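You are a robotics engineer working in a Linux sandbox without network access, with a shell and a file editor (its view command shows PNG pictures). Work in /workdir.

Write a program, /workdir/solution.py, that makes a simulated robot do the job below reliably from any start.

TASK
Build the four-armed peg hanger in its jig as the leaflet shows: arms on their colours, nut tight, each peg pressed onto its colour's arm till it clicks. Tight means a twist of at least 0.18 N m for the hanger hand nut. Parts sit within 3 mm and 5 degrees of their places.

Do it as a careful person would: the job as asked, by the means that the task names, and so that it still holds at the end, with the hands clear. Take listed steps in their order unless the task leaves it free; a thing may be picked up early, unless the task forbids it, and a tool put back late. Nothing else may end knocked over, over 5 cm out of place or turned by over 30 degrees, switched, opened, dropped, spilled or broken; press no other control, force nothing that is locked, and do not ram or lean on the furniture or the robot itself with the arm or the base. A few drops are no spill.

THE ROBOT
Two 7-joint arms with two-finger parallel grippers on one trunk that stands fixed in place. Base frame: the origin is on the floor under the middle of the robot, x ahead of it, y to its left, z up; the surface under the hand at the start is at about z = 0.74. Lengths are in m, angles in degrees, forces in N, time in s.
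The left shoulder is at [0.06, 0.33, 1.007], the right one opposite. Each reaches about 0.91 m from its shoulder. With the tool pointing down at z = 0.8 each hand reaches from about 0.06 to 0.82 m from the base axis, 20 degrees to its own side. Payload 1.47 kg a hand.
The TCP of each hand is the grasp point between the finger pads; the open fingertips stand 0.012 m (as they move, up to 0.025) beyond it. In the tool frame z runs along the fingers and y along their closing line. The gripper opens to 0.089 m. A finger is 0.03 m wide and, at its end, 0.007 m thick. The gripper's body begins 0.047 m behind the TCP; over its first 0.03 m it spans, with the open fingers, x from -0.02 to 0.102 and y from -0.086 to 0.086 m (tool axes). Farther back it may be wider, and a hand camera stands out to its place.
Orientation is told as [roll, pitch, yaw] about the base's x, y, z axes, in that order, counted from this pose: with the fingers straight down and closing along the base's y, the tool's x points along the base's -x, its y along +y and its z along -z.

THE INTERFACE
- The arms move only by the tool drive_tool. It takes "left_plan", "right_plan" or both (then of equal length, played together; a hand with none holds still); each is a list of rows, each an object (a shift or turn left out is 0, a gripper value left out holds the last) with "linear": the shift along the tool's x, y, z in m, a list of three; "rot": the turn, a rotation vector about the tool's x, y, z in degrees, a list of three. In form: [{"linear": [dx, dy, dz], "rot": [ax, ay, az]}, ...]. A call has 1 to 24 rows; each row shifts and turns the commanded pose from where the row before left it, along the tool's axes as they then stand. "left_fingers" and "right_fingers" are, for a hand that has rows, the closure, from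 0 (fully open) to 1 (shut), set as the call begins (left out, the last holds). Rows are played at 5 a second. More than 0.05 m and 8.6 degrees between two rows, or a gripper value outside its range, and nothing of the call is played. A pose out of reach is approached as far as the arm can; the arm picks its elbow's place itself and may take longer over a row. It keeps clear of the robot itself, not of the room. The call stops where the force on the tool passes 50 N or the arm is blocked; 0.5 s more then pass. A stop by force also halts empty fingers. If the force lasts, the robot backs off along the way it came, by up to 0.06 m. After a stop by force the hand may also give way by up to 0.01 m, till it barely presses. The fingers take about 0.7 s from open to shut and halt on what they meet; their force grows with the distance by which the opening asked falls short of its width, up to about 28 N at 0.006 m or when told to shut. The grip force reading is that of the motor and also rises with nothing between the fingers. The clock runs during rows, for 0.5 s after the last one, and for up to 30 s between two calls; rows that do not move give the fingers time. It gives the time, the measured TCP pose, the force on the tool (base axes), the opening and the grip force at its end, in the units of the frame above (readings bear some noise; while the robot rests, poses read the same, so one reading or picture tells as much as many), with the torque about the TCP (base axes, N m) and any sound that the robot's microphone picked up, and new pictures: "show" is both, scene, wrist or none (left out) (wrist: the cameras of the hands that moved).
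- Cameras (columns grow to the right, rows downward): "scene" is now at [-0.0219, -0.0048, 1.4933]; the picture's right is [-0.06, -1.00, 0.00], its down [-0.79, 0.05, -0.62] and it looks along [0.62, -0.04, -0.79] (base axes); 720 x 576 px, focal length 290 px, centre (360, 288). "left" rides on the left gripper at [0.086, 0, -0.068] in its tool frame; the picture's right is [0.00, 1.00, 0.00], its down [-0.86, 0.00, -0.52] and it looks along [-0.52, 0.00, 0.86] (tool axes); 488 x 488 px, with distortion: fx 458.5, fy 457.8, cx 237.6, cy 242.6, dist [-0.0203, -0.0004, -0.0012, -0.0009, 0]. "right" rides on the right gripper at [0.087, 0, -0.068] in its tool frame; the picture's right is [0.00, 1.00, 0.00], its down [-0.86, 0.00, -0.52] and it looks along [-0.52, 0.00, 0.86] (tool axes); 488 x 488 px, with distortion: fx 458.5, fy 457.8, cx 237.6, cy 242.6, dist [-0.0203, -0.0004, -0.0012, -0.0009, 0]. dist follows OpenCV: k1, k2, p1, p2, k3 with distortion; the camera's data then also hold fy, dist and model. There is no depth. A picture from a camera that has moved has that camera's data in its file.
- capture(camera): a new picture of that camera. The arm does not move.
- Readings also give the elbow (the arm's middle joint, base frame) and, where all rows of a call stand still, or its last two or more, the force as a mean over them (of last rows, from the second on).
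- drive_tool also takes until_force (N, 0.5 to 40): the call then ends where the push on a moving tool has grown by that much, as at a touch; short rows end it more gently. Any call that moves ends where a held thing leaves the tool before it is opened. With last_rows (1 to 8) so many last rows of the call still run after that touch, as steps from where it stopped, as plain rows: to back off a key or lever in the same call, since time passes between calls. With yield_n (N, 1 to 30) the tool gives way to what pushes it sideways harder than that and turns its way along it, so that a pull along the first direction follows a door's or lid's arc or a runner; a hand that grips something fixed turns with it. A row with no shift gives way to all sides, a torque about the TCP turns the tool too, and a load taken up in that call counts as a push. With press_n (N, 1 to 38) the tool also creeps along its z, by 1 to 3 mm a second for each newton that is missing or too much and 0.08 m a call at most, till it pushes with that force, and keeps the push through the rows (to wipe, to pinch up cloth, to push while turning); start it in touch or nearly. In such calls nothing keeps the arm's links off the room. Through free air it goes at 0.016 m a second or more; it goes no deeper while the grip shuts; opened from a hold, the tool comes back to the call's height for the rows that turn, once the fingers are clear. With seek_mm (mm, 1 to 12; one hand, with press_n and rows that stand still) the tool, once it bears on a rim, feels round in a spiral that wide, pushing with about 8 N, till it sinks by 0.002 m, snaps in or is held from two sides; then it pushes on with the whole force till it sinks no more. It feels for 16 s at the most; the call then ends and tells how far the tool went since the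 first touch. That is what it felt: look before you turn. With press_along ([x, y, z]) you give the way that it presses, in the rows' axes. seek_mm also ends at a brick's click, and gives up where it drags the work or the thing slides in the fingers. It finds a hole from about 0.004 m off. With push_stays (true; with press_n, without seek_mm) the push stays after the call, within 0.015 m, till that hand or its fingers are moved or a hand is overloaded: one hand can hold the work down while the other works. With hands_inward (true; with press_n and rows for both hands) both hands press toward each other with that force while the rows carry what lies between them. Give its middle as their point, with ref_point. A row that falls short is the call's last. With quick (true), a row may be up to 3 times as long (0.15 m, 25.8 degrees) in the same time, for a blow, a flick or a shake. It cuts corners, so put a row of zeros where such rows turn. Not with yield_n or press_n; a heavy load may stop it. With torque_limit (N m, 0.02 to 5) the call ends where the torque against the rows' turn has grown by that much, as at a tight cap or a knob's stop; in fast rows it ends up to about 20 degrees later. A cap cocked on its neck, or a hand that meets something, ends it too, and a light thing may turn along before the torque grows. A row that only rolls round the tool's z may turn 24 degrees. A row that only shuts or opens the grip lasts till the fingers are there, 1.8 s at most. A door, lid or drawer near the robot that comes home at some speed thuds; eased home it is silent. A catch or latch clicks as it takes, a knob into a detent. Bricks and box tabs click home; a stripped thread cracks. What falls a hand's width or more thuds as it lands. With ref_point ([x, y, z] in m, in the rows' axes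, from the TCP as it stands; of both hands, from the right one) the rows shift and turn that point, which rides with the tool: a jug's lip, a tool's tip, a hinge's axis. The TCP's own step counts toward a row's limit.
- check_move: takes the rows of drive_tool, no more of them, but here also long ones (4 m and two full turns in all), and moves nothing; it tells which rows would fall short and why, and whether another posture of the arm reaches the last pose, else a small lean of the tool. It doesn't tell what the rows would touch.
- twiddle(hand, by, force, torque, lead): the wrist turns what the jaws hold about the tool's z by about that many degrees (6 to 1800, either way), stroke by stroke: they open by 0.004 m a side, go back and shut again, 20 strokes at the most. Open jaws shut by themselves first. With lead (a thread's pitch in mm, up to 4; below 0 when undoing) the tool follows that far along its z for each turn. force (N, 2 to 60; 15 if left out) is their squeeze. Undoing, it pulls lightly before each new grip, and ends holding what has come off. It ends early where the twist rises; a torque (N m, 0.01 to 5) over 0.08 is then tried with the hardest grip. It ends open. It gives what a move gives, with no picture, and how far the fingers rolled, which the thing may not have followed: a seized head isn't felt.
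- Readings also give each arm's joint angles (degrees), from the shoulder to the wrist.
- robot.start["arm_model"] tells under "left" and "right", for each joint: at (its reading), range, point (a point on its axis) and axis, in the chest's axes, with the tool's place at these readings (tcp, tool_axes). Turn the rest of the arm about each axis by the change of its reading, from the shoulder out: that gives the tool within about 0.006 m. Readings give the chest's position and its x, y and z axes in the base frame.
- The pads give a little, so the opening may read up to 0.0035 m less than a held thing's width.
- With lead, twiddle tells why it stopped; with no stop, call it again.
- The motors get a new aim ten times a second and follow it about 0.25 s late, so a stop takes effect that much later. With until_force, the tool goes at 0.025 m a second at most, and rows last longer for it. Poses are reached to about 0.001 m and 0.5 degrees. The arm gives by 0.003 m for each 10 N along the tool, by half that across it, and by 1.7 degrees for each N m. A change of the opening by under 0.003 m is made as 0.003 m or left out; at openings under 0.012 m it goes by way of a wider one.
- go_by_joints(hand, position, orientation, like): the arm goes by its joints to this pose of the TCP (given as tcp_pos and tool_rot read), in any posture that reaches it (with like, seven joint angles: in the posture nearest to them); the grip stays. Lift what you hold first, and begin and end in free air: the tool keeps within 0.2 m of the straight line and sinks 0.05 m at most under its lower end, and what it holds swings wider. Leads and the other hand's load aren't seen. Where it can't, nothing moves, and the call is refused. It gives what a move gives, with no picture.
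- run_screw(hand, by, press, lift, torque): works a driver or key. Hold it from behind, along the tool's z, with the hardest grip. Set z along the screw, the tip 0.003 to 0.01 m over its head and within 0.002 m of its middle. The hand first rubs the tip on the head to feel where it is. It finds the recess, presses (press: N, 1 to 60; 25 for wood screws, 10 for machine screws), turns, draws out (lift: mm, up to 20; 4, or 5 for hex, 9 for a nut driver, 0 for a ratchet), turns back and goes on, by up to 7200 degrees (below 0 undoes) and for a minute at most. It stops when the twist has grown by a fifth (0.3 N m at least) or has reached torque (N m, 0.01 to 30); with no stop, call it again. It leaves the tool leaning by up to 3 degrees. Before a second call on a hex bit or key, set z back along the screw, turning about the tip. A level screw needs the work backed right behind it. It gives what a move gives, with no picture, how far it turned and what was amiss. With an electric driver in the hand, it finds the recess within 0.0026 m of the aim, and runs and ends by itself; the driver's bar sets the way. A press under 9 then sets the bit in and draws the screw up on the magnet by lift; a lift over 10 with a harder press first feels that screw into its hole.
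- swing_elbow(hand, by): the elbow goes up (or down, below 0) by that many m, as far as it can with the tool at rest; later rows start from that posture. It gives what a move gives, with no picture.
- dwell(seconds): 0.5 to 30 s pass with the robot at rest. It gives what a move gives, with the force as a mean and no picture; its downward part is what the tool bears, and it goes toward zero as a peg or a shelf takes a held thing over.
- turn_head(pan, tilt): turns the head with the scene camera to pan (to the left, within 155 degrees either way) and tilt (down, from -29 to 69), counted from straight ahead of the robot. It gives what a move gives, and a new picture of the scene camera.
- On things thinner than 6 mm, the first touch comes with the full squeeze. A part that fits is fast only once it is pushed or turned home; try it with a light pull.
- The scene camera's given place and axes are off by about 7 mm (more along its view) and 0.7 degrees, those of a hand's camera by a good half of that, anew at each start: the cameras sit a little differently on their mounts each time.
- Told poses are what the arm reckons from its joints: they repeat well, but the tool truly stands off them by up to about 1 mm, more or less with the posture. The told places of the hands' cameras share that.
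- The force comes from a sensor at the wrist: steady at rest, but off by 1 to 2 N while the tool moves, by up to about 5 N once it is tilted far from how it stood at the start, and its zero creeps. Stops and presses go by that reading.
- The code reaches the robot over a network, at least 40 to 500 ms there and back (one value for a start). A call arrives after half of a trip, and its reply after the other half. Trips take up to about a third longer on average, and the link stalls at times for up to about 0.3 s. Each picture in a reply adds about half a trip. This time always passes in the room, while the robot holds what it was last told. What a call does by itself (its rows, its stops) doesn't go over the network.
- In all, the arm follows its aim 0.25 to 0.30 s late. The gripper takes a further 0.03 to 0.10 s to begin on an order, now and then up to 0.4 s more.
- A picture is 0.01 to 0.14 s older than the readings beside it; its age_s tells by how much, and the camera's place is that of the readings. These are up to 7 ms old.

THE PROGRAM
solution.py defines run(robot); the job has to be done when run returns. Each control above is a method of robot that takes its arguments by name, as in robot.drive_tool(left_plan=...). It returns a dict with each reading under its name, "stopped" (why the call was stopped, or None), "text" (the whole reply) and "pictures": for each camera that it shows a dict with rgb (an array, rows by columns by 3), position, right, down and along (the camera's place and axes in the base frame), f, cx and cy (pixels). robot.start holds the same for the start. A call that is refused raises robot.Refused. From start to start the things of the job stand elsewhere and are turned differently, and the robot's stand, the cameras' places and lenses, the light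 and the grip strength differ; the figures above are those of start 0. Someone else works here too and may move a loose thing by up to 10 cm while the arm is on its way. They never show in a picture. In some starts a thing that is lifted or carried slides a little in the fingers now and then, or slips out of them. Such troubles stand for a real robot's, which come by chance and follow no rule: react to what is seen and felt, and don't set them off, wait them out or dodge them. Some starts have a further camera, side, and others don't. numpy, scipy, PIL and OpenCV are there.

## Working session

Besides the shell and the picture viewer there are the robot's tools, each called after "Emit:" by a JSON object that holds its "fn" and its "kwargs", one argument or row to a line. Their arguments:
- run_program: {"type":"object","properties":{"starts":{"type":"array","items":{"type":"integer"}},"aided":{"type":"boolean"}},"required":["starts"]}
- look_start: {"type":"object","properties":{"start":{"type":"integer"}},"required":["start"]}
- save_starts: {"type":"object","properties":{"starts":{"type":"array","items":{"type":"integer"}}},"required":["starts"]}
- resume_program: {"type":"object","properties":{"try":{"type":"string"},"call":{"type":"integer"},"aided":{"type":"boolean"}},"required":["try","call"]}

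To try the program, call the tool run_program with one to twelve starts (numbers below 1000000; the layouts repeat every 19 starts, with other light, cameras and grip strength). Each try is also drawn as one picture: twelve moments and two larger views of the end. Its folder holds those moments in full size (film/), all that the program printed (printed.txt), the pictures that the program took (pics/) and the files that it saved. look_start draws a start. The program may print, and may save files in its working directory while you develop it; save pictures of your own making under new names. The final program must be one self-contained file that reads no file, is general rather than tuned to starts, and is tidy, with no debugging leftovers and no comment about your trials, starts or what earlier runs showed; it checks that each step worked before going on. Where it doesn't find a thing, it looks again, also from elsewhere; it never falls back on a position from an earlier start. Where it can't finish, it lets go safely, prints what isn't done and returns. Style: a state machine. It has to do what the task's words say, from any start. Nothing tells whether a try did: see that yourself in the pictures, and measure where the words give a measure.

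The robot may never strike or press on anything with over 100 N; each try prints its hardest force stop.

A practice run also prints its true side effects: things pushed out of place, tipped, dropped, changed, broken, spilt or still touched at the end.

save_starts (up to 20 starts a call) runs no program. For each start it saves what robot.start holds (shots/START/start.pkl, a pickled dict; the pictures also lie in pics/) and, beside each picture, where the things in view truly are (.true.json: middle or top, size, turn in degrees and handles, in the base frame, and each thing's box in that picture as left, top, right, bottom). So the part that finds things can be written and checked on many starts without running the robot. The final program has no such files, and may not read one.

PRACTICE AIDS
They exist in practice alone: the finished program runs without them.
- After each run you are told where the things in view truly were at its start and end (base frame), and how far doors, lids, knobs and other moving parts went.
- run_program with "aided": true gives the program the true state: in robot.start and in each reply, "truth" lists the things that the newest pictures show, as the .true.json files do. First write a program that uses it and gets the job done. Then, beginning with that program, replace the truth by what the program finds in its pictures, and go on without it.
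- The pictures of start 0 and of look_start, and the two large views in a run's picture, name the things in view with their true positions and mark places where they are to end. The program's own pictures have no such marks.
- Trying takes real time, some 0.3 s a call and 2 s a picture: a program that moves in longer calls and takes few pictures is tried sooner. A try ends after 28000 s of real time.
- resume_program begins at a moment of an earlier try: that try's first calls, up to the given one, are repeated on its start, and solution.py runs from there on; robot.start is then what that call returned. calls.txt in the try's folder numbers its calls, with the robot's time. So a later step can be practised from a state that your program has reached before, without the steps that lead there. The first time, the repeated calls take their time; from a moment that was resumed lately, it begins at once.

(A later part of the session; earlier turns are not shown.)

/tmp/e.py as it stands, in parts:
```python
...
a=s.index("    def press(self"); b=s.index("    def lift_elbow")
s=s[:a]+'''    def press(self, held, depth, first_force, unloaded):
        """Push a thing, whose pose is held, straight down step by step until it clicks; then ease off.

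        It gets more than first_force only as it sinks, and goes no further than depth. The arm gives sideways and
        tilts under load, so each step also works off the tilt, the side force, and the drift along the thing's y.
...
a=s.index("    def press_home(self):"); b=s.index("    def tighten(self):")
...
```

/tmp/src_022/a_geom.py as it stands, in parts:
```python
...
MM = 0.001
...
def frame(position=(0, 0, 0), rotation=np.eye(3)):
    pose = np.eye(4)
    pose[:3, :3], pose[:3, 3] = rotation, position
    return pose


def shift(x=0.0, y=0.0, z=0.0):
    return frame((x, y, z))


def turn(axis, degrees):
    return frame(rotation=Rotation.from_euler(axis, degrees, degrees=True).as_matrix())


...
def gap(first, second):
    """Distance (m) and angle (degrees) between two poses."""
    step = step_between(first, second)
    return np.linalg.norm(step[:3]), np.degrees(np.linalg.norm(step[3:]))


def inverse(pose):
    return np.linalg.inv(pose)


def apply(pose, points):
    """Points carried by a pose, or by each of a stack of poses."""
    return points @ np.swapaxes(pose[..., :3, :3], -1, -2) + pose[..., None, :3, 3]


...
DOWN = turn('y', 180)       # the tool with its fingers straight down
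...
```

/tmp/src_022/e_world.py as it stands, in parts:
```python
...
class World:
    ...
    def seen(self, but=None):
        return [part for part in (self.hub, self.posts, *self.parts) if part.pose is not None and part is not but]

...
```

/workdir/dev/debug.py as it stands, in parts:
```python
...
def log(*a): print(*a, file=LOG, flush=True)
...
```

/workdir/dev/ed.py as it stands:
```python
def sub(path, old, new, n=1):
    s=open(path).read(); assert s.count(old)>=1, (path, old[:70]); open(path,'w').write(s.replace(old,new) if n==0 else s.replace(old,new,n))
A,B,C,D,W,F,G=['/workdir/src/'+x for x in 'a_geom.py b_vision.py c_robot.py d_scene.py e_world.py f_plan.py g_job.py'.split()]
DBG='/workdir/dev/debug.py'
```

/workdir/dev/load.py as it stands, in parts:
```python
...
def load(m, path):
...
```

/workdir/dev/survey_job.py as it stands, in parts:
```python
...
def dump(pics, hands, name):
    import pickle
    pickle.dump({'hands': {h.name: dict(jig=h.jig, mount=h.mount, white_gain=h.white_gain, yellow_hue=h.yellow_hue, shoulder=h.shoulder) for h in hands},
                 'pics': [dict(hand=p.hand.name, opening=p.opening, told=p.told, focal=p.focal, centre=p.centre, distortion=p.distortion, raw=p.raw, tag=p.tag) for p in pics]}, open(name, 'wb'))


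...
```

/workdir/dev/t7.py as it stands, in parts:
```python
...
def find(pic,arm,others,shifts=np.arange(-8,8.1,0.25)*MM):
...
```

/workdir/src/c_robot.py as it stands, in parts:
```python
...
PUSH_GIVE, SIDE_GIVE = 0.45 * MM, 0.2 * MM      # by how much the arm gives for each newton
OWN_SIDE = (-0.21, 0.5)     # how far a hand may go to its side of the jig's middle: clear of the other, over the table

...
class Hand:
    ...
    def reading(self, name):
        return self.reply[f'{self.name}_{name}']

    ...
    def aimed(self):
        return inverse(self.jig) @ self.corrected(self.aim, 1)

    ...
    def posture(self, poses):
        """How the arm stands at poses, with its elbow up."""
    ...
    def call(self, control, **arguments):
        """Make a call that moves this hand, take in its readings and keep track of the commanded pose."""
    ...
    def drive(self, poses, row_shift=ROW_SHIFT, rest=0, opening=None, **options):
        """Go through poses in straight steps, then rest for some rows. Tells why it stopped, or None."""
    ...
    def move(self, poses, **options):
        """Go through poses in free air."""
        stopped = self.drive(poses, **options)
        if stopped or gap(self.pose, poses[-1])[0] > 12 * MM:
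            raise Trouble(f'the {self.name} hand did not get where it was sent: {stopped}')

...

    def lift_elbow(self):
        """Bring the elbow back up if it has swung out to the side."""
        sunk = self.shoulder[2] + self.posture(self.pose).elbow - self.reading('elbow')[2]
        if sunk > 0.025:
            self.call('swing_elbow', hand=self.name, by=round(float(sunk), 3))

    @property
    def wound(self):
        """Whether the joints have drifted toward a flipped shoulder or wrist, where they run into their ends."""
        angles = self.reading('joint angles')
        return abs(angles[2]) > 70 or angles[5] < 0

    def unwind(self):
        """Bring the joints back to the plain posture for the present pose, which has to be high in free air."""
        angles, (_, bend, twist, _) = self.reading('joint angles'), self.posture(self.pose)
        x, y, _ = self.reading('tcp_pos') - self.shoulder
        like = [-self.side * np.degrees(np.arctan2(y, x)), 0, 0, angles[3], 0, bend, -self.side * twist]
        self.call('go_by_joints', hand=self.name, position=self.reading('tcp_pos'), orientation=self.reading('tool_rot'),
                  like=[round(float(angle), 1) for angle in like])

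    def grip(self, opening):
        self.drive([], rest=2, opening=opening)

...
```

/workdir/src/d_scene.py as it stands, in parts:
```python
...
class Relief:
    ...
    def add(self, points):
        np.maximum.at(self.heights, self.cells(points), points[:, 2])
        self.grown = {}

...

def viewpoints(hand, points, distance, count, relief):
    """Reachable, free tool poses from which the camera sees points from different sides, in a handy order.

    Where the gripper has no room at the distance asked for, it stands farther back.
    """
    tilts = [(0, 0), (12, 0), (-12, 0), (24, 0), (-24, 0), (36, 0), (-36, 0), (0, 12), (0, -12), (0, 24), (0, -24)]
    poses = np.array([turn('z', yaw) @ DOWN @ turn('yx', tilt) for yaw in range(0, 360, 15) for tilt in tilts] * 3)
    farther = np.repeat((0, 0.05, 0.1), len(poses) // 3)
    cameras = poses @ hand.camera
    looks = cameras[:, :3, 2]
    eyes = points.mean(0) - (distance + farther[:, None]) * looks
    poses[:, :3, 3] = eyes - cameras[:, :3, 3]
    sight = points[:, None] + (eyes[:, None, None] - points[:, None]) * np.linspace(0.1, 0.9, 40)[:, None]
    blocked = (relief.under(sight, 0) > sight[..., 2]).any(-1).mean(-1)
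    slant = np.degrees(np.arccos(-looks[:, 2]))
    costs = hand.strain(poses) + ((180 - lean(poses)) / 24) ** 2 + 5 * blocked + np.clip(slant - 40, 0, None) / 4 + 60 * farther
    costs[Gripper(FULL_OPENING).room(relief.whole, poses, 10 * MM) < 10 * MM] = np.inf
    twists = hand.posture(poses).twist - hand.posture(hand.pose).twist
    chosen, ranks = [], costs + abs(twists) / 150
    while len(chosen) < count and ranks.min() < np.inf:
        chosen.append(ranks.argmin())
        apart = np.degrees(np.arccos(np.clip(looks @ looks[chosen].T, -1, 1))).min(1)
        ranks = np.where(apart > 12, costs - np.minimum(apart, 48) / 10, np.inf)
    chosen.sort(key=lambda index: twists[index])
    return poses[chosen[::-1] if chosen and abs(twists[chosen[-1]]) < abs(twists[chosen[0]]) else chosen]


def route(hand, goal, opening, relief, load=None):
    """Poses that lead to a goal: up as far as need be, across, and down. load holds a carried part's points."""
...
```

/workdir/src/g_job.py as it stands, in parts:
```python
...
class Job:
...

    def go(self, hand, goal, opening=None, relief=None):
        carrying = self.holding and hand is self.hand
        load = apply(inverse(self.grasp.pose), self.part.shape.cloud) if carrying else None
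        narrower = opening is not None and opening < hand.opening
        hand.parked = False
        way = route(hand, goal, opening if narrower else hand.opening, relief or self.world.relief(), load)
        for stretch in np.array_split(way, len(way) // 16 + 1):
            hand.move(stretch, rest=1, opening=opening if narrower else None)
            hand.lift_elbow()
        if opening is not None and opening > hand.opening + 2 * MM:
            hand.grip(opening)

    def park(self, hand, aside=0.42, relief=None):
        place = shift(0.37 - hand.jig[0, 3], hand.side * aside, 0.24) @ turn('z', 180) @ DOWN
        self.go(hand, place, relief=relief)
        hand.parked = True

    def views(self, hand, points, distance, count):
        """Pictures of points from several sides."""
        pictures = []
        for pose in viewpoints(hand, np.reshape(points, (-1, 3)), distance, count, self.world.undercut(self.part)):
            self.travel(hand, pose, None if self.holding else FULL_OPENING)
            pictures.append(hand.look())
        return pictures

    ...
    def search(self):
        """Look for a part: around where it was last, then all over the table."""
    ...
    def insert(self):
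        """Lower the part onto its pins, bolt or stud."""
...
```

Emit:
{"fn": "resume_program", "kwargs": {
  "try": "023_start83",
  "call": 279
}}

```text
start 83: the program ran to its end; ended at 478 s after 4 calls; force stops 0; side effects: none; picture: runs/024_start83/film.png
truly, at the start (base frame, m): pink hanger arm middle [0.485, -0.304, 0.762], turned 65.0 degrees; yellow hanger arm middle [0.471, 0.15, 0.762], turned 0.0 degrees; blue hanger arm middle [0.555, 0.22, 0.762], turned -5.0 degrees; green hanger arm middle [0.591, -0.084, 0.747], turned -90.0 degrees; hanger clamp plate middle [0.446, 0.311, 0.761], turned 149.0 degrees; hanger hand nut middle [0.382, -0.403, 0.762], turned 97.0 degrees; pink hanger peg middle [0.349, -0.273, 0.782], turned 0.0 degrees; pink hanger peg middle [0.349, 0.155, 0.782], turned 0.0 degrees; pink hanger peg middle [0.291, -0.331, 0.782], turned 0.0 degrees; yellow hanger peg middle [0.291, 0.213, 0.782], turned 0.0 degrees; yellow hanger peg middle [0.291, -0.215, 0.782], turned 0.0 degrees; yellow hanger peg middle [0.349, 0.271, 0.782], turned 0.0 degrees; blue hanger peg middle [0.349, 0.213, 0.782], turned 0.0 degrees; blue hanger peg middle [0.291, 0.271, 0.782], turned 0.0 degrees; blue hanger peg middle [0.349, -0.215, 0.782], turned 0.0 degrees; green hanger peg middle [0.291, -0.273, 0.782], turned 0.0 degrees
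truly, at the end (base frame, m): pink hanger arm middle [0.474, -0.093, 0.847], turned -45.0 degrees; yellow hanger arm middle [0.474, 0.032, 0.847], turned 45.0 degrees; blue hanger arm middle [0.349, 0.032, 0.847], turned 135.0 degrees; green hanger arm middle [0.505, -0.236, 0.763], turned -58.0 degrees; hanger clamp plate middle [0.446, 0.311, 0.761], turned 149.0 degrees; hanger hand nut middle [0.382, -0.403, 0.762], turned 97.0 degrees; pink hanger peg middle [0.349, -0.273, 0.782], turned 0.0 degrees; pink hanger peg middle [0.349, 0.155, 0.782], turned 0.0 degrees; pink hanger peg middle [0.291, -0.331, 0.782], turned 0.0 degrees; yellow hanger peg middle [0.291, 0.213, 0.782], turned 0.0 degrees; yellow hanger peg middle [0.291, -0.215, 0.782], turned 0.0 degrees; yellow hanger peg middle [0.349, 0.271, 0.782], turned 0.0 degrees; blue hanger peg middle [0.349, 0.213, 0.782], turned 0.0 degrees; blue hanger peg middle [0.291, 0.271, 0.782], turned 0.0 degrees; blue hanger peg middle [0.349, -0.215, 0.782], turned 0.0 degrees; green hanger peg middle [0.291, -0.273, 0.782], turned 0.0 degrees
```

```bash
cd /workdir && cut -c1-420 runs/024_start83/log.txt; cat runs/024_start83/printed.txt | head
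```

```text
right [173.4, -20.2, -164.0, 107.4, -176.4, -45.4, 77.2] True [  66.56 -210.94   30.74  170.86   -6.44  108.99]
left [-13.6, -31.6, 1.8, 127.4, 1.0, 84.4, -12.1] False [-41.57 419.89 240.5  179.82   0.25  -0.1 ]
    #280 t467.3 r 2  [0.4763, -0.2407, 0.9296]  F [0.0, 0.6, -0.3] T [-0.1, 0.0, -0.01] w 0.0285 0.0 
[171.8, -16.0, -162.0, 102.9, -176.4, -53.9, 78.5]
    #281 t468.8 r 4  [0.3997, -0.2789, 1.0778]  F [0.1, 0.3, -0.5] T [-0.05, 0.02, -0.01] w 0.0285 0.0 
[139.4, 4.1, -140.4, 101.7, -167.9, -75.2, 68.4] [ -10.82 -249.26  238.94  170.76   -6.34  108.79]
    #282 t474.5 r go_by_joints osition=[ 0.4  -0.28  1.08] ntation=[  9.2   6.4 -71.2] like=[   8.5    0.     0.   101.7    0.    74.9 -107.2] [0.3998, -0.2789, 1.0777]  F [0.1, 0.6, -0.1] T [-0.09, 0.0, -0.01] w 0.0285 0.0 
t: 474.5
left_tcp_pos: [0.3695, 0.39, 1.0793]
left_tool_rot: [0.0, -0.2, -179.9]
left_force: [-0.1, -0.2, -0.2]
left_wrist_torque: [0.04, 0.03, 0.01]
left_grip_width: 0.0267
left_grip_force: 0.0
left_joint angles: [-13.5, -31.6, 1.8, 127.4, 0.9, 84.4, -12.0]
left_elbow: [-0.045, 0.303, 1.2841]
right_tcp_pos: [0.3998, -0.2789, 1.0777]
right_tool_rot: [9.3, 6.4, -71.2]
right_force: [0.1, 0.6, -0.1]
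right_wrist_torque: [-0.09, 0.0, -0.01]
right_grip_width: 0.0285
right_grip_force: 0.0
right_joint angles: [2.8, -32.7, 0.0, 130.8, 9.0, 74.9, -107.3]
right_elbow: [-0.0541, -0.3349, 1.2819]
chest position: [0.0, 0.0001, 1.0069]
chest axes: [[1.0, 0.0, 0.0], [0.0, 1.0, 0.0], [0.0, 0.0, 1.0]]
head pan, tilt: [-3.6, 57.8]
[2.8, -32.7, 0.0, 130.8, 9.0, 74.9, -107.3] False [ -10.72 -249.26  238.84  170.66   -6.34  108.79] [ -10.6  -249.57  239.35  170.77   -6.37  108.84]
    #283 t478.2 r 15  [0.3512, 0.1564, 0.8684]  F [0.1, 0.0, 0.2] T [-0.01, 0.02, 0.0] w 0.0285 0.1 
[23.1, 31.0, 42.7, 100.8, -24.5, 57.7, 75.0] False [-59.47 186.02  29.54 179.96  -0.16   0.08]
```

```bash
cd /workdir && python3 -c "
import numpy as np
np.set_printoptions(suppress=True,linewidth=200,precision=3)
R=np.load('/tmp/R.npy')
for lo,hi in ((0,20),(20,40),(40,55),(55,70),(70,90),(90,120),(120,180)):
    k=(abs(R[:,3])>=lo)&(abs(R[:,3])<hi); q=lambda a:np.percentile(a[k],(0,2,50,98,100)).round()
    print(lo,hi,k.sum(),'J1',q(R[:,1]),'J2',q(R[:,2]),'J5',q(R[:,5]),'J6',q(R[:,6]),'dJ7',q(R[:,7]+R[:,0]*R[:,9]))
"; grep -n "pic " runs/023_start76/log.txt | tail -22 | cut -c1-140;  grep -n "STATE\|TROUBLE" runs/023_start76/log.txt | grep -B6 -A3 -m1 TROUBLE | cut -c1-120
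```

```text
0 20 1296 J1 [-57. -23.  14.  52.  62.] J2 [-76. -47.  22.  56.  69.] J5 [-62. -33.   0.  26.  75.] J6 [ 31.  36.  59.  92. 108.] dJ7 [-27.  -8.   0.   7.  23.]
20 40 791 J1 [-69. -27.  14.  62.  82.] J2 [-56. -31.  24.  54.  64.] J5 [-56. -42.  -4.  28.  59.] J6 [-22.  36.  59.  91. 101.] dJ7 [-24. -16.   4.  15. 127.]
40 55 178 J1 [-45. -30.  13.  88.  90.] J2 [-33. -24.  23.  49.  60.] J5 [-62. -57.  -5.  35.  45.] J6 [ 34.  37.  61.  93. 101.] dJ7 [-24. -20.   1.  20.  23.]
55 70 48 J1 [-55. -43.  44.  88. 121.] J2 [-22. -20.  15.  33.  34.] J5 [-37. -28.   7.  28.  30.] J6 [38. 39. 71. 91. 93.] dJ7 [-19. -19.  -7.  16.  17.]
70 90 14 J1 [-58. -56.  73. 127. 136.] J2 [-29. -25.   9.  26.  27.] J5 [-32. -32.  -8.  27.  31.] J6 [41. 41. 48. 88. 91.] dJ7 [-23. -20.  -4.  23.  24.]
90 120 33 J1 [-118. -109.  111.  156.  157.] J2 [-53. -50. -11.  13.  15.] J5 [-52. -50.  -8.  32.  36.] J6 [35. 38. 50. 91. 92.] dJ7 [-21. -21.   3.  32.  33.]
120 180 394 J1 [-165. -150. -115.  169.  175.] J2 [-60. -47. -20.  49.  67.] J5 [-66. -33.   6.  36.  72.] J6 [-42.  39.  51.  97. 101.] dJ7 [-20. -18.  -5.  22. 147.]
333:   pic 58 #227 off [-0.63  0.06 -0.01] J [169.8, -32.9, -144.0, 92.0, -21.3, 62.0, 76.3]
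347:   pic 59 #234 off [-0.48  0.24  0.1 ] J [159.6, -37.0, -128.4, 89.0, -30.5, 68.8, 82.0]
354:   pic 60 #238 off [ 0.63 -0.32 -0.05] J [-0.1, 38.5, 7.9, 82.2, -5.6, 59.7, 98.7]
356:   pic 61 #240 off [ 0.47 -0.07 -0.01] J [-11.1, 45.3, 26.7, 75.0, -20.8, 64.4, 2.5]
359:   pic 62 #243 off [ 0.42  0.54 -0.1 ] J [-8.4, 39.9, 22.4, 82.5, -16.2, 60.9, -117.7]
367:   pic 63 #246 off [ 0.44  0.11 -0.14] J [9.3, 40.6, -3.4, 82.0, 2.8, 57.4, 9.8]
378:   pic 64 #256 off [ 0.3  -0.18  0.24] J [9.1, 41.6, -3.2, 82.3, 2.7, 56.4, 9.6]
384:   pic 65 #258 off [ 0.53  0.12 -0.05] J [40.0, 39.1, -1.1, 71.4, 1.0, 69.9, 68.6]
401:   pic 66 #268 off [ 0.31 -0.01 -0.41] J [39.6, 38.4, -0.9, 69.7, 1.3, 71.9, 68.3]
409:   pic 67 #273 off [-0.55  0.14 -0.06] J [136.2, -20.1, -141.6, 115.1, -25.5, 59.6, -126.3]
411:   pic 68 #275 off [-0.4  -0.33 -0.12] J [134.5, -13.0, -148.2, 123.0, -9.4, 46.0, -22.9]
414:   pic 69 #278 off [-0.78  0.42  0.23] J [135.6, -10.1, -150.3, 126.1, -6.8, 45.2, 139.9]
423:   pic 70 #282 off [-0.56 -0.9   0.02] J [128.5, -16.3, -142.7, 125.7, -14.3, 41.9, -101.2]
430:   pic 71 #288 off [-0.25 -0.24  0.1 ] J [128.5, -18.2, -142.7, 125.7, -16.5, 41.0, -99.5]
436:   pic 72 #290 off [-0.78 -0.03 -0.  ] J [161.6, -31.3, -125.6, 100.0, -28.5, 63.1, 45.5]
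453:   pic 73 #299 off [-0.56 -0.15 -0.01] J [150.0, -53.1, -96.6, 92.7, -52.2, 83.7, 5.3]
461:   pic 74 #302 off [-0.53 -0.22  0.09] J [112.4, -10.6, -110.9, 132.3, -13.8, 44.9, 11.3]
469:   pic 75 #309 off [-0.62  0.17 -0.18] J [114.9, -12.3, -113.4, 133.0, -16.5, 43.3, 15.7]
475:   pic 76 #311 off [-0.45 -0.56  0.08] J [156.0, -30.5, -127.6, 96.8, -26.2, 65.7, 81.0]
507:   pic 77 #331 off [-0.73 -0.01  0.17] J [111.4, 11.9, -118.8, 143.6, 15.6, 43.2, -19.3]
516:   pic 78 #339 off [-0.37  0.03 -0.11] J [110.6, 9.6, -117.9, 144.5, 13.4, 40.6, -16.7]
522:   pic 79 #341 off [-0.75  0.04  0.27] J [154.8, -35.7, -127.2, 90.6, -29.8, 69.1, 78.0]
520:STATE deliver #339 pink peg
527:STATE insert #341 pink peg
534:STATE press_home #347 pink peg
549:STATE next_step #359 pink peg
550:STATE plan #359 pink peg
552:STATE pick #359 pink peg
556:TROUBLE Trouble the right hand did not get where it was sent: None
557:STATE recover #362 pink peg
559:STATE next_step #363 pink peg
560:STATE plan #363 pink peg
```

```bash
cd /workdir && python3 - <<'E'
import sys; sys.path.insert(0,'dev')
from ed import *
s=open(C).read()
a=s.index("    def lift_elbow(self):"); b=s.index("    def grip(self, opening):")
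s=s[:a]+'''    def lift_elbow(self):
        """Bring the elbow back up if it has swung out to the side."""
        sunk = self.shoulder[2] + self.posture(self.pose).elbow - self.reading('elbow')[2]
        if sunk > 0.025 and self.winding < WOUND:
            self.call('swing_elbow', hand=self.name, by=round(float(sunk), 3))

    @property
    def winding(self):
        """By how many degrees the joints have drifted toward a flipped shoulder or wrist, where they run into their ends."""
        angles = self.reading('joint angles')
        return max(abs(angles[0]) - 25, abs(angles[2]), 180 * (angles[5] < 0))

    def unwind(self, goal):
        """Go by the joints to a pose, in the plain posture. The way there has to be high in free air."""
        self.aim, posture = self.jig @ goal, self.posture(goal)
        x, y, _ = self.aim[:3, 3] - self.shoulder
        like = np.array([-self.side * np.degrees(np.arctan2(y, x)), 0, 0, 110, 0, posture.bend, -self.side * posture.twist])
        orientation = Rotation.from_matrix((self.aim @ DOWN)[:3, :3]).as_euler('xyz', degrees=True)
        self.call('go_by_joints', hand=self.name, position=self.aim[:3, 3].tolist(), orientation=orientation.tolist(),
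                  like=like.tolist())

'''+s[b:]
open(C,'w').write(s)
sub(C,"OWN_SIDE = (-0.21, 0.5) ","WOUND, STUCK = 70, 140      # the winding from which an arm is unwound when it is empty, and even when it is not\nOWN_SIDE = (-0.21, 0.5) ")
s=open(G).read()
a=s.index("    def go(self, hand, goal"); b=s.index("    def views(self")
s=s[:a]+'''    def go(self, hand, goal, opening=None, relief=None):
        carrying = self.holding and hand is self.hand
        load = apply(inverse(self.grasp.pose), self.part.shape.cloud) if carrying else None
        relief = relief or self.world.relief()
        hand.parked = False
        if hand.winding > (STUCK if carrying else WOUND):
            high = parking(hand, 0.28)
            hand.drive(route(hand, frame(high[:3, 3], hand.aimed[:3, :3]), hand.opening, relief, load))
            if gap(hand.pose, high)[0] < 60 * MM:
                hand.unwind(high)
        narrower = opening is not None and opening < hand.opening
        way = route(hand, goal, opening if narrower else hand.opening, relief, load)
        for stretch in np.array_split(way, len(way) // 16 + 1):
            hand.move(stretch, rest=1, opening=opening if narrower else None)
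            hand.lift_elbow()
        if opening is not None and opening > hand.opening + 2 * MM:
            hand.grip(opening)

    def park(self, hand, aside=0.42, relief=None):
        self.go(hand, parking(hand, aside), relief=relief)
        hand.parked = True

'''+s[b:]
open(G,'w').write(s)
sub(D,"def viewpoints(",'''def parking(hand, aside):
    """A pose high over the near edge of the table, on a hand's own side."""
    return shift(0.37 - hand.jig[0, 3], hand.side * aside, 0.24) @ turn('z', 180) @ DOWN


def viewpoints(''')
E
for r in 81 82 89 90; do echo == $r; grep -n "STATE\|TROUBLE\|DROP\|  grasp\|recognise" runs/023_start$r/log.txt | grep -B14 -A3 -m1 "did not close" | cut -c1-170; done
```

```text
== 81
762:TROUBLE Dropped it left the fingers
763:STATE recover #493 yellow peg
766:STATE next_step #495 yellow peg
767:STATE plan #495 yellow peg
768:  grasp left [  0.    25.26  -2.87   0.    63.   -90.  ] askew False w 0.026 0.04 cpu 0.6
769:STATE pick #495 yellow peg
774:TROUBLE Lost it is not where it was
775:STATE recover #498 yellow peg
777:STATE next_step #499 yellow peg
778:STATE examine #499 yellow peg
788:   recognise yellow peg pics [109, 110, 111] clump 1187 [-83. 201. -75.] sup 0.87 n 293 pose [ -57.62  192.67  -78.55   90.24   -0.23 -108.33]
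789:STATE plan #508 yellow peg
790:  grasp left [  0.    25.26  -2.87   0.    63.   -90.  ] askew False w 0.026 0.04 cpu 0.6
791:STATE pick #508 yellow peg
802:TROUBLE Lost the fingers did not close on it
803:STATE recover #517 yellow peg
805:STATE take_stock #518 yellow peg
839:   recognise yellow peg pics [119, 114, 116, 113] clump 371 [ -26. -101.  -73.] sup 0.95 n 215 pose [-14.57 -76.48 -77.99 -90.05  -0.09 154.38]
== 82
1171:   recognise blue peg pics [150, 151, 152] clump 1456 [-58. 196. -74.] sup 0.84 n 290 pose [-84.68 192.71 -74.62  92.06  21.7   97.43]
1172:STATE plan #775 blue peg
1173:  grasp left [ -13.65   34.72   28.27  -87.37  -43.3  -160.1 ] askew False w 0 0 cpu 11.7
1174:STATE shove #775 blue peg
1192:STATE examine #791 blue peg
1201:TROUBLE Lost it is not where it was
1202:STATE recover #799 blue peg
1204:STATE next_step #800 blue peg
1205:STATE search #800 blue peg
1219:   recognise blue peg pics [160, 161, 162] clump 1327 [-67. 200. -75.] sup 0.78 n 274 pose [-93.57 197.63 -79.32  90.22   0.56  95.56]
1220:STATE next_step #813 blue peg
1221:STATE plan #813 blue peg
1222:  grasp left [  0.    25.07  67.03 180.    50.    90.  ] askew False w 0.014 0.028 cpu 0.9
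1223:STATE pick #813 blue peg
1233:TROUBLE Lost the fingers did not close on it
1234:STATE recover #821 blue peg
1236:STATE next_step #822 blue peg
1237:STATE examine #822 blue peg
== 89
349:STATE plan #234 white clamp plate
350:  grasp left [  3.6    3.6   32.95 180.    12.    45.  ] askew False w 0.028 0.042 cpu 0.0
351:STATE pick #234 white clamp plate
368:  grasp left [   3.75    3.74   33.22 -179.84   12.74   45.05] askew False w 0.028 0.042 cpu 0.2
369:STATE deliver #247 white clamp plate
379:  grasp left [   1.4     1.57   32.73 -179.97   11.71   45.03] askew False w 0.028 0.042 cpu 0.3
380:STATE insert #251 white clamp plate
387:STATE verify #256 white clamp plate
390:STATE next_step #257 white clamp plate
391:STATE examine #257 orange nut
402:   recognise orange nut pics [67, 68, 69] clump 1256 [ -37. -407.  -89.] sup 0.90 n 218 pose [ -38.36 -408.94  -99.24    0.02    0.2   -32.04]
404:STATE plan #267 orange nut
405:  grasp right [  0.    -0.    27.61 180.     0.   -60.  ] askew False w 0.031 0.045 cpu 0.1
406:STATE pick #267 orange nut
415:TROUBLE Lost the fingers did not close on it
416:STATE recover #274 orange nut
418:STATE next_step #275 orange nut
419:STATE examine #275 orange nut
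== 90
618:   recognise pink peg pics [93, 94, 95] clump 1392 [ -15. -183.  -75.] sup 0.73 n 248 pose [ -33.05 -203.19  -78.01   90.36   -0.43  137.55]
619:STATE next_step #408 pink peg
620:STATE plan #408 pink peg
621:  grasp right [ -0.     0.    55.92 180.     0.   180.  ] askew False w 0.012 0.026 cpu 0.1
622:STATE pick #408 pink peg
634:  grasp right [ -0.53   0.25  55.79 179.99   0.2  179.98] askew False w 0.012 0.026 cpu 0.2
635:STATE deliver #416 pink peg
641:  grasp right [ -0.56   0.28  55.75 179.99   0.27 179.98] askew False w 0.012 0.026 cpu 0.2
642:STATE insert #418 pink peg
645:STATE press_home #420 pink peg
658:STATE next_step #430 pink peg
659:STATE plan #430 pink peg
660:  grasp right [ 0.   21.26 46.   90.   90.    0.  ] askew False w 0.014 0.028 cpu 0.7
661:STATE pick #430 pink peg
673:TROUBLE Lost the fingers did not close on it
674:STATE recover #440 pink peg
676:STATE next_step #441 pink peg
677:STATE examine #441 pink peg
```

```bash
cd /workdir && cat dev/t45.py; python3 - <<'E'
import re,glob
for f in sorted(glob.glob('runs/02[0-3]_*/log.txt')):
    L=open(f).read().splitlines(); last=None; seen=set()
    for i,l in enumerate(L):
        if l.startswith('   measure') and 'peg' in l or l.startswith('   recognise') and 'peg' in l: last=l
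        if l.startswith('STATE pick') and 'peg' in l:
            g=L[i-1]
            j=i+1; blk=[]
            while j<len(L) and not L[j].startswith('STATE'): blk.append(L[j]); j+=1
            me=[b for b in blk if b.startswith('   measure')]
            if not me: continue
            pose=[float(x) for x in re.search(r'pose \[([^]]*)\]',me[0])[1].split()]
            if abs(pose[3])<20 and abs(pose[4])<20: continue
            cl=[re.search(r' w ([\d.]+)',b)[1] for b in blk if 'fingers=1.0' in b]
            tr=[b[8:50] for b in blk if b.startswith('TROUBLE')]
            key=re.sub(r'\s+',' ',g[8:g.find(' askew')])
            if key in seen and tr: continue
            seen.add(key)
            print(f[5:16],l.split()[2],re.search(r'pics \[(\d+)',me[0])[1],key,re.search(r' w ([\d. ]+)',g)[1],'z',pose[2],pose[3:5],cl,tr)
E
```

```text
import sys; sys.path.insert(0,'dev')
from load import *
m=lib(); ims=[]; lab=[]
for a in sys.argv[1:]:
    run,idx=a.split(':'); d=pickle.load(open(f'runs/{run}/dump.pkl','rb'))
    for i in idx.split(','): ims.append(cv2.imdecode(d['pics'][int(i)]['raw'],1)); lab.append(f'{run[-2:]}:{i}')
mont(ims,min(4,len(ims)),labels=lab,scale=0.8 if len(ims)>3 else 1)
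021_start75 #547 8 right [ 0. 21.69 66.09 180. 42. 90. ] 0.014 0.028  z -78.68 [90.96, -1.4] ['0.0123'] []
022_start75 #640 0 left [-21.22 -0. 8. 180. -90. 0. ] 0.012 0.026  z -70.18 [-160.58, 85.52] ['0.0123'] []
022_start75 #669 6 left [ 25.03 -0. 63. 180. 50. 0. ] 0.012 0.026  z -70.15 [-159.67, -85.61] ['0.012'] []
023_start81 #484 107 left [ 0. 25.26 -2.87 0. 63. -90. ] 0.026 0.04  z -78.87 [90.47, -1.27] ['0.0'] ['Dropped it left the fingers']
023_start81 #577 132 right [ -0. -24.04 16. -180. 76. -90. ] 0.026 0.031  z -78.25 [-89.72, 0.57] ['0.027'] []
023_start81 #608 138 right [ -0. -25.07 67.03 -180. 50. -90. ] 0.014 0.028  z -78.54 [-90.59, 0.11] ['0.0'] ['Lost the fingers did not close on it']
023_start82 #389 87 right [-24.11 0. 14.01 180. 76. 180. ] 0.012 0.026  z -80.37 [-7.19, 51.67] ['0.0121'] []
023_start82 #420 93 right [-25.03 0. 63. 180. 50. 180. ] 0.012 0.026  z -70.23 [-163.61, 85.6] ['0.0121'] []
023_start82 #813 163 left [ 0. 25.07 67.03 180. 50. 90. ] 0.014 0.028  z -78.92 [89.58, 0.14] ['0.0'] ['Lost the fingers did not close on it']
023_start82 #1059 223 left [ 0. 24.98 30.96 180. 50. 90. ] 0.026 0.04  z -79.02 [89.38, -3.06] ['0.026'] []
023_start89 #503 112 right [-21.22 0. 8. -0. 90. 0. ] 0.012 0.026  z -70.45 [-178.04, 85.04] ['0.0126'] []
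023_start89 #531 118 right [-25.03 0. 63. 180. 50. 180. ] 0.012 0.026  z -70.82 [-168.97, 85.53] ['0.0118'] []
023_start89 #585 127 left [ 0. 21.26 46. 90. -90. 0. ] 0.014 0.028  z -78.84 [90.55, 0.21] ['0.0237'] ['Lost the fingers did not close on it']
023_start89 #781 179 left [ -0. -21.26 46. -90. -90. 0. ] 0.014 0.028  z -78.69 [-90.45, -0.51] ['0.0237'] ['Lost the fingers did not close on it']
023_start90 #430 99 right [ 0. 21.26 46. 90. 90. 0. ] 0.014 0.028  z -77.63 [90.01, -0.49] ['0.0'] ['Lost the fingers did not close on it']
023_start90 #448 103 right [ 0. 21.15 10. 90. 90. 0. ] 0.026 0.04  z -78.05 [90.22, -0.45] ['0.0267'] []
023_start90 #476 109 right [ 0. 25.07 67.03 180. 50. 90. ] 0.014 0.028  z -78.38 [90.53, -1.11] ['0.0'] ['Lost the fingers did not close on it']
023_start90 #682 165 right [ -0. -25.07 67.03 -180. 50. -90. ] 0.014 0.028  z -78.41 [-90.73, 0.81] ['0.0'] ['Lost the fingers did not close on it']
```

```bash
cd /workdir && python3 - <<'E'
import sys; sys.path.insert(0,'dev')
from load import *
ims=[]
for run,i in (('023_start89',127),('023_start90',99),('023_start90',109),('023_start82',163),('023_start81',107),('023_start89',179)):
    d=pickle.load(open(f'runs/{run}/dump.pkl','rb')); im=cv2.imdecode(d['pics'][i]['raw'],1)
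    ims.append(cv2.resize(im[170:430,110:370],(520,520),interpolation=cv2.INTER_CUBIC))
cv2.imwrite('pics/m.png',np.vstack([np.hstack(ims[:3]),np.hstack(ims[3:])]))
E
```

```text
(no output)
```

View /workdir/pics/m.png

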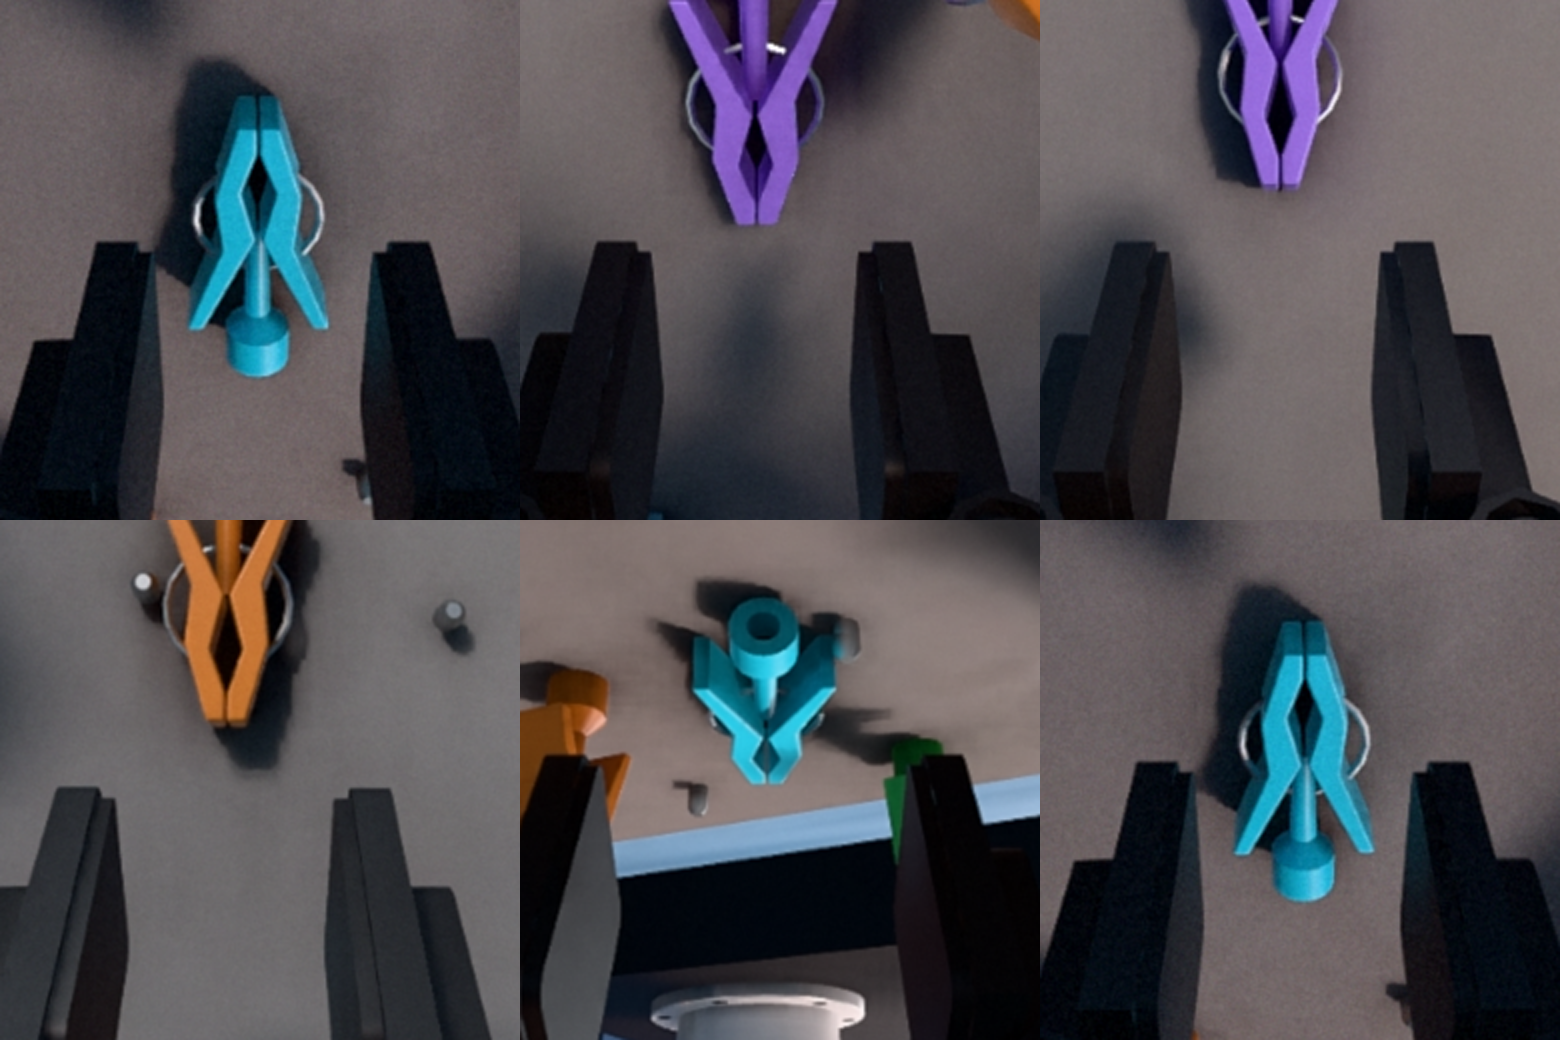

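```bash
cd /workdir && cat dev/exp_drop2.py; ls runs | tr '\n' ' '; echo; python3 - <<'E'
import re,glob
for f in sorted(glob.glob('runs/0*/log.txt')):
    L=open(f).read().splitlines()
    for i,l in enumerate(L):
        if 'TROUBLE Dropped' in l or ('TROUBLE' in l and ('left the fingers' in l or 'are empty' in l)):
            st=[x for x in L[:i] if x.startswith('STATE')][-1]
            calls=[x for x in L[:i] if x.startswith('    #')]
            forced=any('FORCED' in x or 'DROP' in x for x in L[max(0,i-6):i])
            if forced: continue
            k=[j for j,x in enumerate(calls) if 'fingers=1.0' in x]
            t=lambda x:(re.search(r't([\d.]+)',x)[1], re.search(r'\[[^]]*\]',x[x.find(' t'):].split('=')[-1] if False else x)[0])
            print(f[5:16],st[6:40],'grip',t(calls[k[-1]]) if k else None,'drop',t(calls[-1]))
E
```

```text
DROP = dict(todo=None)
_deliver = Job.deliver
def deliver(self):
    part, hand = self.part, self.hand
    if DROP['todo'] is None:
        rng = np.random.default_rng(int(abs(self.hands[0].jig[0, 3]) * 1e7))
        picks = [int(rng.choice([0, 1, 2, 3, 4, 4, 4, 5, 5, 5]))] + [int(i) for i in rng.choice(np.arange(6, 18), 2, replace=False)]
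        DROP['todo'] = {i: rng.uniform(0.4, 1.05) for i in picks}; log('DROPS', DROP['todo'])
    index = self.world.parts.index(part)
    if index in DROP['todo']:
        cost, seat = best_seat(hand, part, self.grasp, self.seats, self.world.relief())
        if seat is not None:
            share = DROP['todo'].pop(index)
            for other in self.hands:
                if other is not hand and not other.parked: self.park(other)
            way = route(hand, seat @ shift(0, ASIDE * (part.shape is PEG), part.shape.entry + 8 * MM) @ self.grasp.pose, hand.opening, self.world.relief(), apply(inverse(self.grasp.pose), part.shape.cloud))
            hand.move(way[:max(1, round(share * len(way)))])
            log('FORCED DROP', part, six(self.held)); print('forced drop', part); hand.grip(hand.opening + 6 * MM); hand.drive([backed(hand.aimed, 30 * MM)], rest=1); hand.grip(0)
            raise Dropped('forced')
    return _deliver(self)
deliver.__name__ = 'deliver'; Job.deliver = deliver
002_start1 003_start0 004_start0 005_start0 006_start18 007_start10 007_start12 007_start14 007_start16 007_start3 007_start7 008_start1 008_start2 009_start20 009_start21 009_start22 009_start26 009_start28 009_start29 009_start33 009_start37 010_start21 011_start21 012_start21 013_start21 014_start21 015_start39 015_start41 015_start45 015_start47 015_start48 015_start56 016_start45 017_start48 018_start48 019_start50 019_start53 019_start54 019_start64 019_start67 019_start75 020_start75 021_start75 022_start75 023_start76 023_start80 023_start81 023_start82 023_start83 023_start84 023_start86 023_start87 023_start88 023_start89 023_start90 023_start93 024_start83 
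009_start20 pick #221 white clamp plate grip ('382.4', '[0.6691, 0.2723, 0.7857]') drop ('385.1', '[0.6693, 0.2721, 0.8201]')
009_start20 deliver #289 orange nut grip ('478.1', '[0.5586, -0.4444, 0.7814]') drop ('483.6', '[0.5185, -0.1398, 0.9002]')
019_start64 deliver #528 pink peg grip ('1053.5', '[0.348, -0.2729, 0.809]') drop ('1058.3', '[0.45, -0.1561, 0.9098]')
019_start75 deliver #169 yellow arm grip ('290.9', '[0.6913, 0.1602, 0.783]') drop ('295.8', '[0.7024, 0.0704, 0.9143]')
023_start81 pick #484 yellow peg grip ('874.0', '[0.4673, 0.1655, 0.7861]') drop ('874.0', '[0.4673, 0.1655, 0.7861]')
```

```bash
cd /workdir && f(){ grep "STATE\|TROUBLE\|DROP\|  grasp\|recognise" runs/023_start$1/log.txt | sed 's/  */ /g; s/askew False//; s/pics \[[^]]*\] clump [0-9]* \[[^]]*\]//' | cut -c1-130; }; f 82 | awk '/#1059/{p=1} p' | head -14; echo; f 80 | awk '/FORCED/{n++} n>=2' | grep -v "next_step\|recover\|STATE examine" | head -40
```

```text
STATE plan #1059 blue peg
 grasp left [ 0. 24.98 30.96 180. 50. 90. ]  w 0.026 0.04 cpu 0.7
STATE pick #1059 blue peg
 grasp left [ -0.15 25.28 31.09 179.81 50.01 90.05]  w 0.026 0.04 cpu 0.2
STATE deliver #1069 blue peg
 grasp left [ -0.15 25.28 31.09 179.81 50.01 90.05]  w 0.026 0.04 cpu 0.0
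STATE set_down #1069 blue peg
STATE give_up #1079 blue peg
STATE withdraw #1079 blue peg

FORCED DROP pink peg [ 63.48 -97.25 26.19 -0.43 0.17 135.56]
STATE search #394 pink peg
 recognise pink peg  sup 0.86 n 241 pose [ 62.2 -96.66 -85.06 0.31 -0.04 -48.01]
STATE plan #409 pink peg
 grasp right [ -2.89 0. 55.61 180. 12. 180. ]  w 0.012 0.026 cpu 0.1
STATE pick #409 pink peg
 grasp right [ -2.6 0.17 55.39 179.98 11.88 179.99]  w 0.012 0.026 cpu 0.2
STATE deliver #419 pink peg
 grasp right [ -2.66 0.24 55.29 179.97 11.82 179.99]  w 0.012 0.026 cpu 0.2
STATE insert #421 pink peg
STATE press_home #427 pink peg
STATE plan #436 pink peg
 grasp right [ -0. -25.07 67.03 180. -50. 90. ]  w 0.014 0.028 cpu 0.5
STATE pick #436 pink peg
TROUBLE Lost the fingers did not close on it
 recognise pink peg  sup 0.42 n 74 pose [ 71.32 -87.56 -85.07 -4.08 4.44 -33.47]
 recognise pink peg  sup 0.32 n 46 pose [ 67.99 -76.38 -78.8 -144.26 -87.45 -0.37]
TROUBLE Lost it is not where it was
STATE search #458 pink peg
 recognise pink peg  sup 0.79 n 168 pose [ 68.6 -91.25 -77.82 91.17 0.5 140.77]
STATE plan #472 pink peg
TROUBLE Lost no grasp reaches it
STATE take_stock #473 pink peg
 recognise pink peg  sup 0.67 n 108 pose [ 68.43 -91.2 -77.35 91.98 -1.75 141.17]
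 recognise pink peg  sup 0.73 n 177 pose [ 68.73 -91.3 -77.32 91.82 -3.33 139.84]
STATE plan #512 pink peg
TROUBLE Lost no grasp reaches it
 recognise pink peg  sup 0.69 n 171 pose [ 69.08 -91.14 -77.74 90.87 -0.27 140.09]
STATE plan #520 pink peg
TROUBLE Lost no grasp reaches it
 recognise pink peg  sup 0.71 n 194 pose [ 68.95 -91.21 -77.83 89.2 1.71 140.02]
STATE plan #527 pink peg
TROUBLE Lost no grasp reaches it
 recognise pink peg  sup 0.70 n 169 pose [ 68.92 -91.25 -77.73 92.24 -3.76 139.77]
STATE plan #535 pink peg
TROUBLE Lost no grasp reaches it
STATE take_stock #536 pink peg
 recognise pink peg  sup 0.69 n 104 pose [ 68.5 -91.93 -79.65 86.42 -21.08 143.2 ]
 recognise pink peg  sup 0.73 n 178 pose [ 68.99 -91.34 -77.8 91.49 -3.04 139.89]
STATE plan #578 pink peg
```

```bash
cd /workdir && cat dev/t40.py; cat dev/t34.py; cat dev/t30.py; cat dev/load.py
```

```text
import sys; sys.path.insert(0,'dev')
from t34 import *
import re
seed=int(sys.argv[1]); N=int(sys.argv[2]); rng=np.random.default_rng(seed)
runs=['019_start50','019_start53','019_start54','019_start64','019_start67','019_start75']
for i in range(N):
    run=runs[i%6]
    keys=[int(x) for x in re.findall(r'STATE plan #(\d+) \w+ peg',open(f'runs/{run}/log.txt').read())]
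    job=job_at(run,(keys[rng.integers(len(keys))],'plan')); w,part=job.world,job.part
    solid=m.Relief([m.BOARD]+m.POST_BLOCKS+[m.STAND]+[b for p in w.pegs if p is not part and p.seat is None for b in p.blocks()])
    a=part.pose[:2,3]; b=job.seats[0][:2,3]
    while True:
        xy=a+(b-a)*rng.uniform(0.2,1)+rng.normal(0,0.025,2)
        if abs(xy[0])>0.135: continue
        tilt=m.turn('x',90) if rng.random()<0.65 else m.turn('y',95)
        pose=rest_on(part,m.shift(*xy)@m.turn('z',rng.uniform(0,360))@tilt@m.frame(-m.PEG.middle))
        if solid.room(pose,m.PEG.cloud,0)[0]>-1*MM: break
    part.pose=p=pose; t=time.time()
    r=solve_chain(job)
    print(seed,i,round(job.hands[0].jig[0,3],2),sum(q.seat is not None for q in w.pegs),(xy*1e3).round(),'head',round(np.degrees(np.arctan2(p[1,2],p[0,2]))),'flat' if abs(p[2,1])>.9 else 'edge',' '.join(r),round(time.time()-t),flush=True)
import sys,warnings; sys.path.insert(0,'dev'); warnings.simplefilter('ignore')
from t19 import *
def rest_on(part,pose,z=m.BOARD_Z): return m.raised(pose,z-m.apply(pose,part.shape.cloud)[:,2].min())
def solve_chain(job,verbose=False):
    w,part=job.world,job.part; out=[]
    job.attempts=m.Counter()
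    for i in range(7):
        t=time.time()
        try: st=job.plan()
        except m.Trouble as e: return out+['NOGRASP']
        if st==job.shove:
            out.append(f'{"drag" if job.dragging else "push"}{round(np.linalg.norm(job.way)*1e3)}'); part.pose=m.frame(job.way)@part.pose; job.attempts[part]+=1; continue
        g=job.grasp; tool=part.pose@g.pose
        out.append(f'{job.hand.name[0]}{round(180-m.lean(g.pose))}/t{round(180-m.lean(tool))}/w{round(g.width*1e3)}+{round((g.opening-g.width)*1e3)}')
        part.pose=None; relief=w.relief()
        c,seat=m.best_seat(job.hand,part,g,job.seats,relief)
        if c<np.inf: return out+['SEAT']
        c,pose=m.best_stopover(job.hand,g,*m.stopovers(job.hands,part,job.seats,relief),relief)
        if c==np.inf: return out+['NOPLACE']
        out.append(f'lay{round(float(m.lean(pose)))}'+(f'({round(time.time()-t)}s)' if verbose else ''))
        if part.shape is not m.PEG:
            roll=six(pose)[3]; rest=min(m.LAYINGS[part.shape],key=lambda l:abs(l[1]-roll))[2]
            mid=m.apply(pose,part.shape.middle[None])[0]; pose=m.shift(*mid[:2],0)@m.turn('z',m.heading(pose))@m.turn('x',rest)@m.frame(-part.shape.middle)
        part.pose=rest_on(part,pose); job.attempts[part]+=1
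    return out+['LOOP']
if __name__=='__main__':
    job=job_at('021_start75',(640,'plan')); print(solve_chain(job,True))
import sys; sys.path.insert(0,'dev')
from t19 import *
run,key='019_start64',(199,'plan')
job=job_at(run,key); w,part=job.world,job.part
L=w.leaflet.copy()
for off in (-4,-3,-2,-1,0,1,2,4):
    w.leaflet=L+np.float32((off*MM,0,0)); rel=w.relief(part)
    for dx in ():
        o=m.pick_options(job.hands,part,rel,(dx*MM,0,0))
        print(off,dx,len(o),sum(x.cost<m.DARING for x in o),[(round(float(x.cost),1),x.hand.name[0],round(180-m.lean(part.pose@x.grasp.pose)),round((x.grasp.opening-x.grasp.width)*1e3),x.grasp.askew) for x in o[:2]])
    t=time.time(); b=m.best_shove(job.hands,part,w.undercut(part),m.choice(m.pick_options(job.hands,part,rel)))
    print(b and (b[0].name,six(b[1].pose),b[2]*1e3),round(time.time()-t,1))
import pickle, types, numpy as np, cv2, sys, os
def lib(*names):
    m = types.ModuleType('sol')
    exec(compile(''.join(open(f'/workdir/src/{n}').read() for n in sorted(os.listdir('/workdir/src')) if n.endswith('.py') and (not names or n[0] in names)), 'sol', 'exec'), m.__dict__)
    return m
def load(m, path):
    d = pickle.load(open(path, 'rb'))
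    hands = {}
    for n, h in d['hands'].items():
        hands[n] = types.SimpleNamespace(name=n, opening=0.089, **h)
    pics = []
    for p in d['pics']:
        h = hands[p['hand']]; h.opening = p['opening']; h.told = lambda p=p: p['told_tool']
        raw = p['raw'] if getattr(p['raw'], 'ndim', 1) == 3 else cv2.imdecode(p['raw'], 1)
        t = p['told']
        pic = m.Picture(dict(rgb=raw, position=t[:3, 3], right=t[:3, 0], down=t[:3, 1], along=t[:3, 2], f=p['focal'][0], fy=p['focal'][1], cx=p['centre'][0], cy=p['centre'][1], dist=p['distortion']), h)
        pic.tag = p['tag']; pics.append(pic)
    return hands, pics, d
def mont(ims, cols, out='/workdir/pics/m.png', scale=1.0, labels=None):
    ims = [np.ascontiguousarray(i) for i in ims]
    if scale != 1: ims = [cv2.resize(i, None, fx=scale, fy=scale, interpolation=cv2.INTER_AREA if scale < 1 else cv2.INTER_CUBIC) for i in ims]
    h = max(i.shape[0] for i in ims); w = max(i.shape[1] for i in ims)
    rows = -(-len(ims) // cols); M = np.zeros((rows * h, cols * w, 3), np.uint8)
    for k, i in enumerate(ims):
        i = i.copy()
        cv2.putText(i, str(labels[k] if labels else k), (3, 14), 0, 0.5, (255, 0, 0), 1)
        M[k // cols * h:k // cols * h + i.shape[0], k % cols * w:k % cols * w + i.shape[1]] = i
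    cv2.imwrite(out, M[..., ::-1])

np.set_printoptions(suppress=True, linewidth=250, precision=2)
from scipy.spatial.transform import Rotation
def six(p): return np.r_[p[:3, 3] * 1000, Rotation.from_matrix(p[:3, :3]).as_euler('xyz', degrees=True)].round(2)
def world_at(m, d, key):
    w = m.World(); s = pickle.loads(d['snaps'][key]); w.leaflet = d['leaflet']
    for p, v in zip(w.parts, s['parts']): p.__dict__.update(v)
    return w, s
def draw(m, pic, shape, pose, im=None, col=(255, 255, 255), z=1):
    im = cv2.resize(pic.raw, None, fx=z, fy=z, interpolation=cv2.INTER_CUBIC) if im is None else im
    pts, _ = m.outline(pic, shape, pose, 2.0); r, _ = m.rims(pic, shape, pose)
    for u in pic.project(m.apply(pose, np.r_[pts, r])): cv2.circle(im, tuple(np.rint((u + .5) * z - .5).astype(int).tolist()), 0, col, -1)
    return im
```

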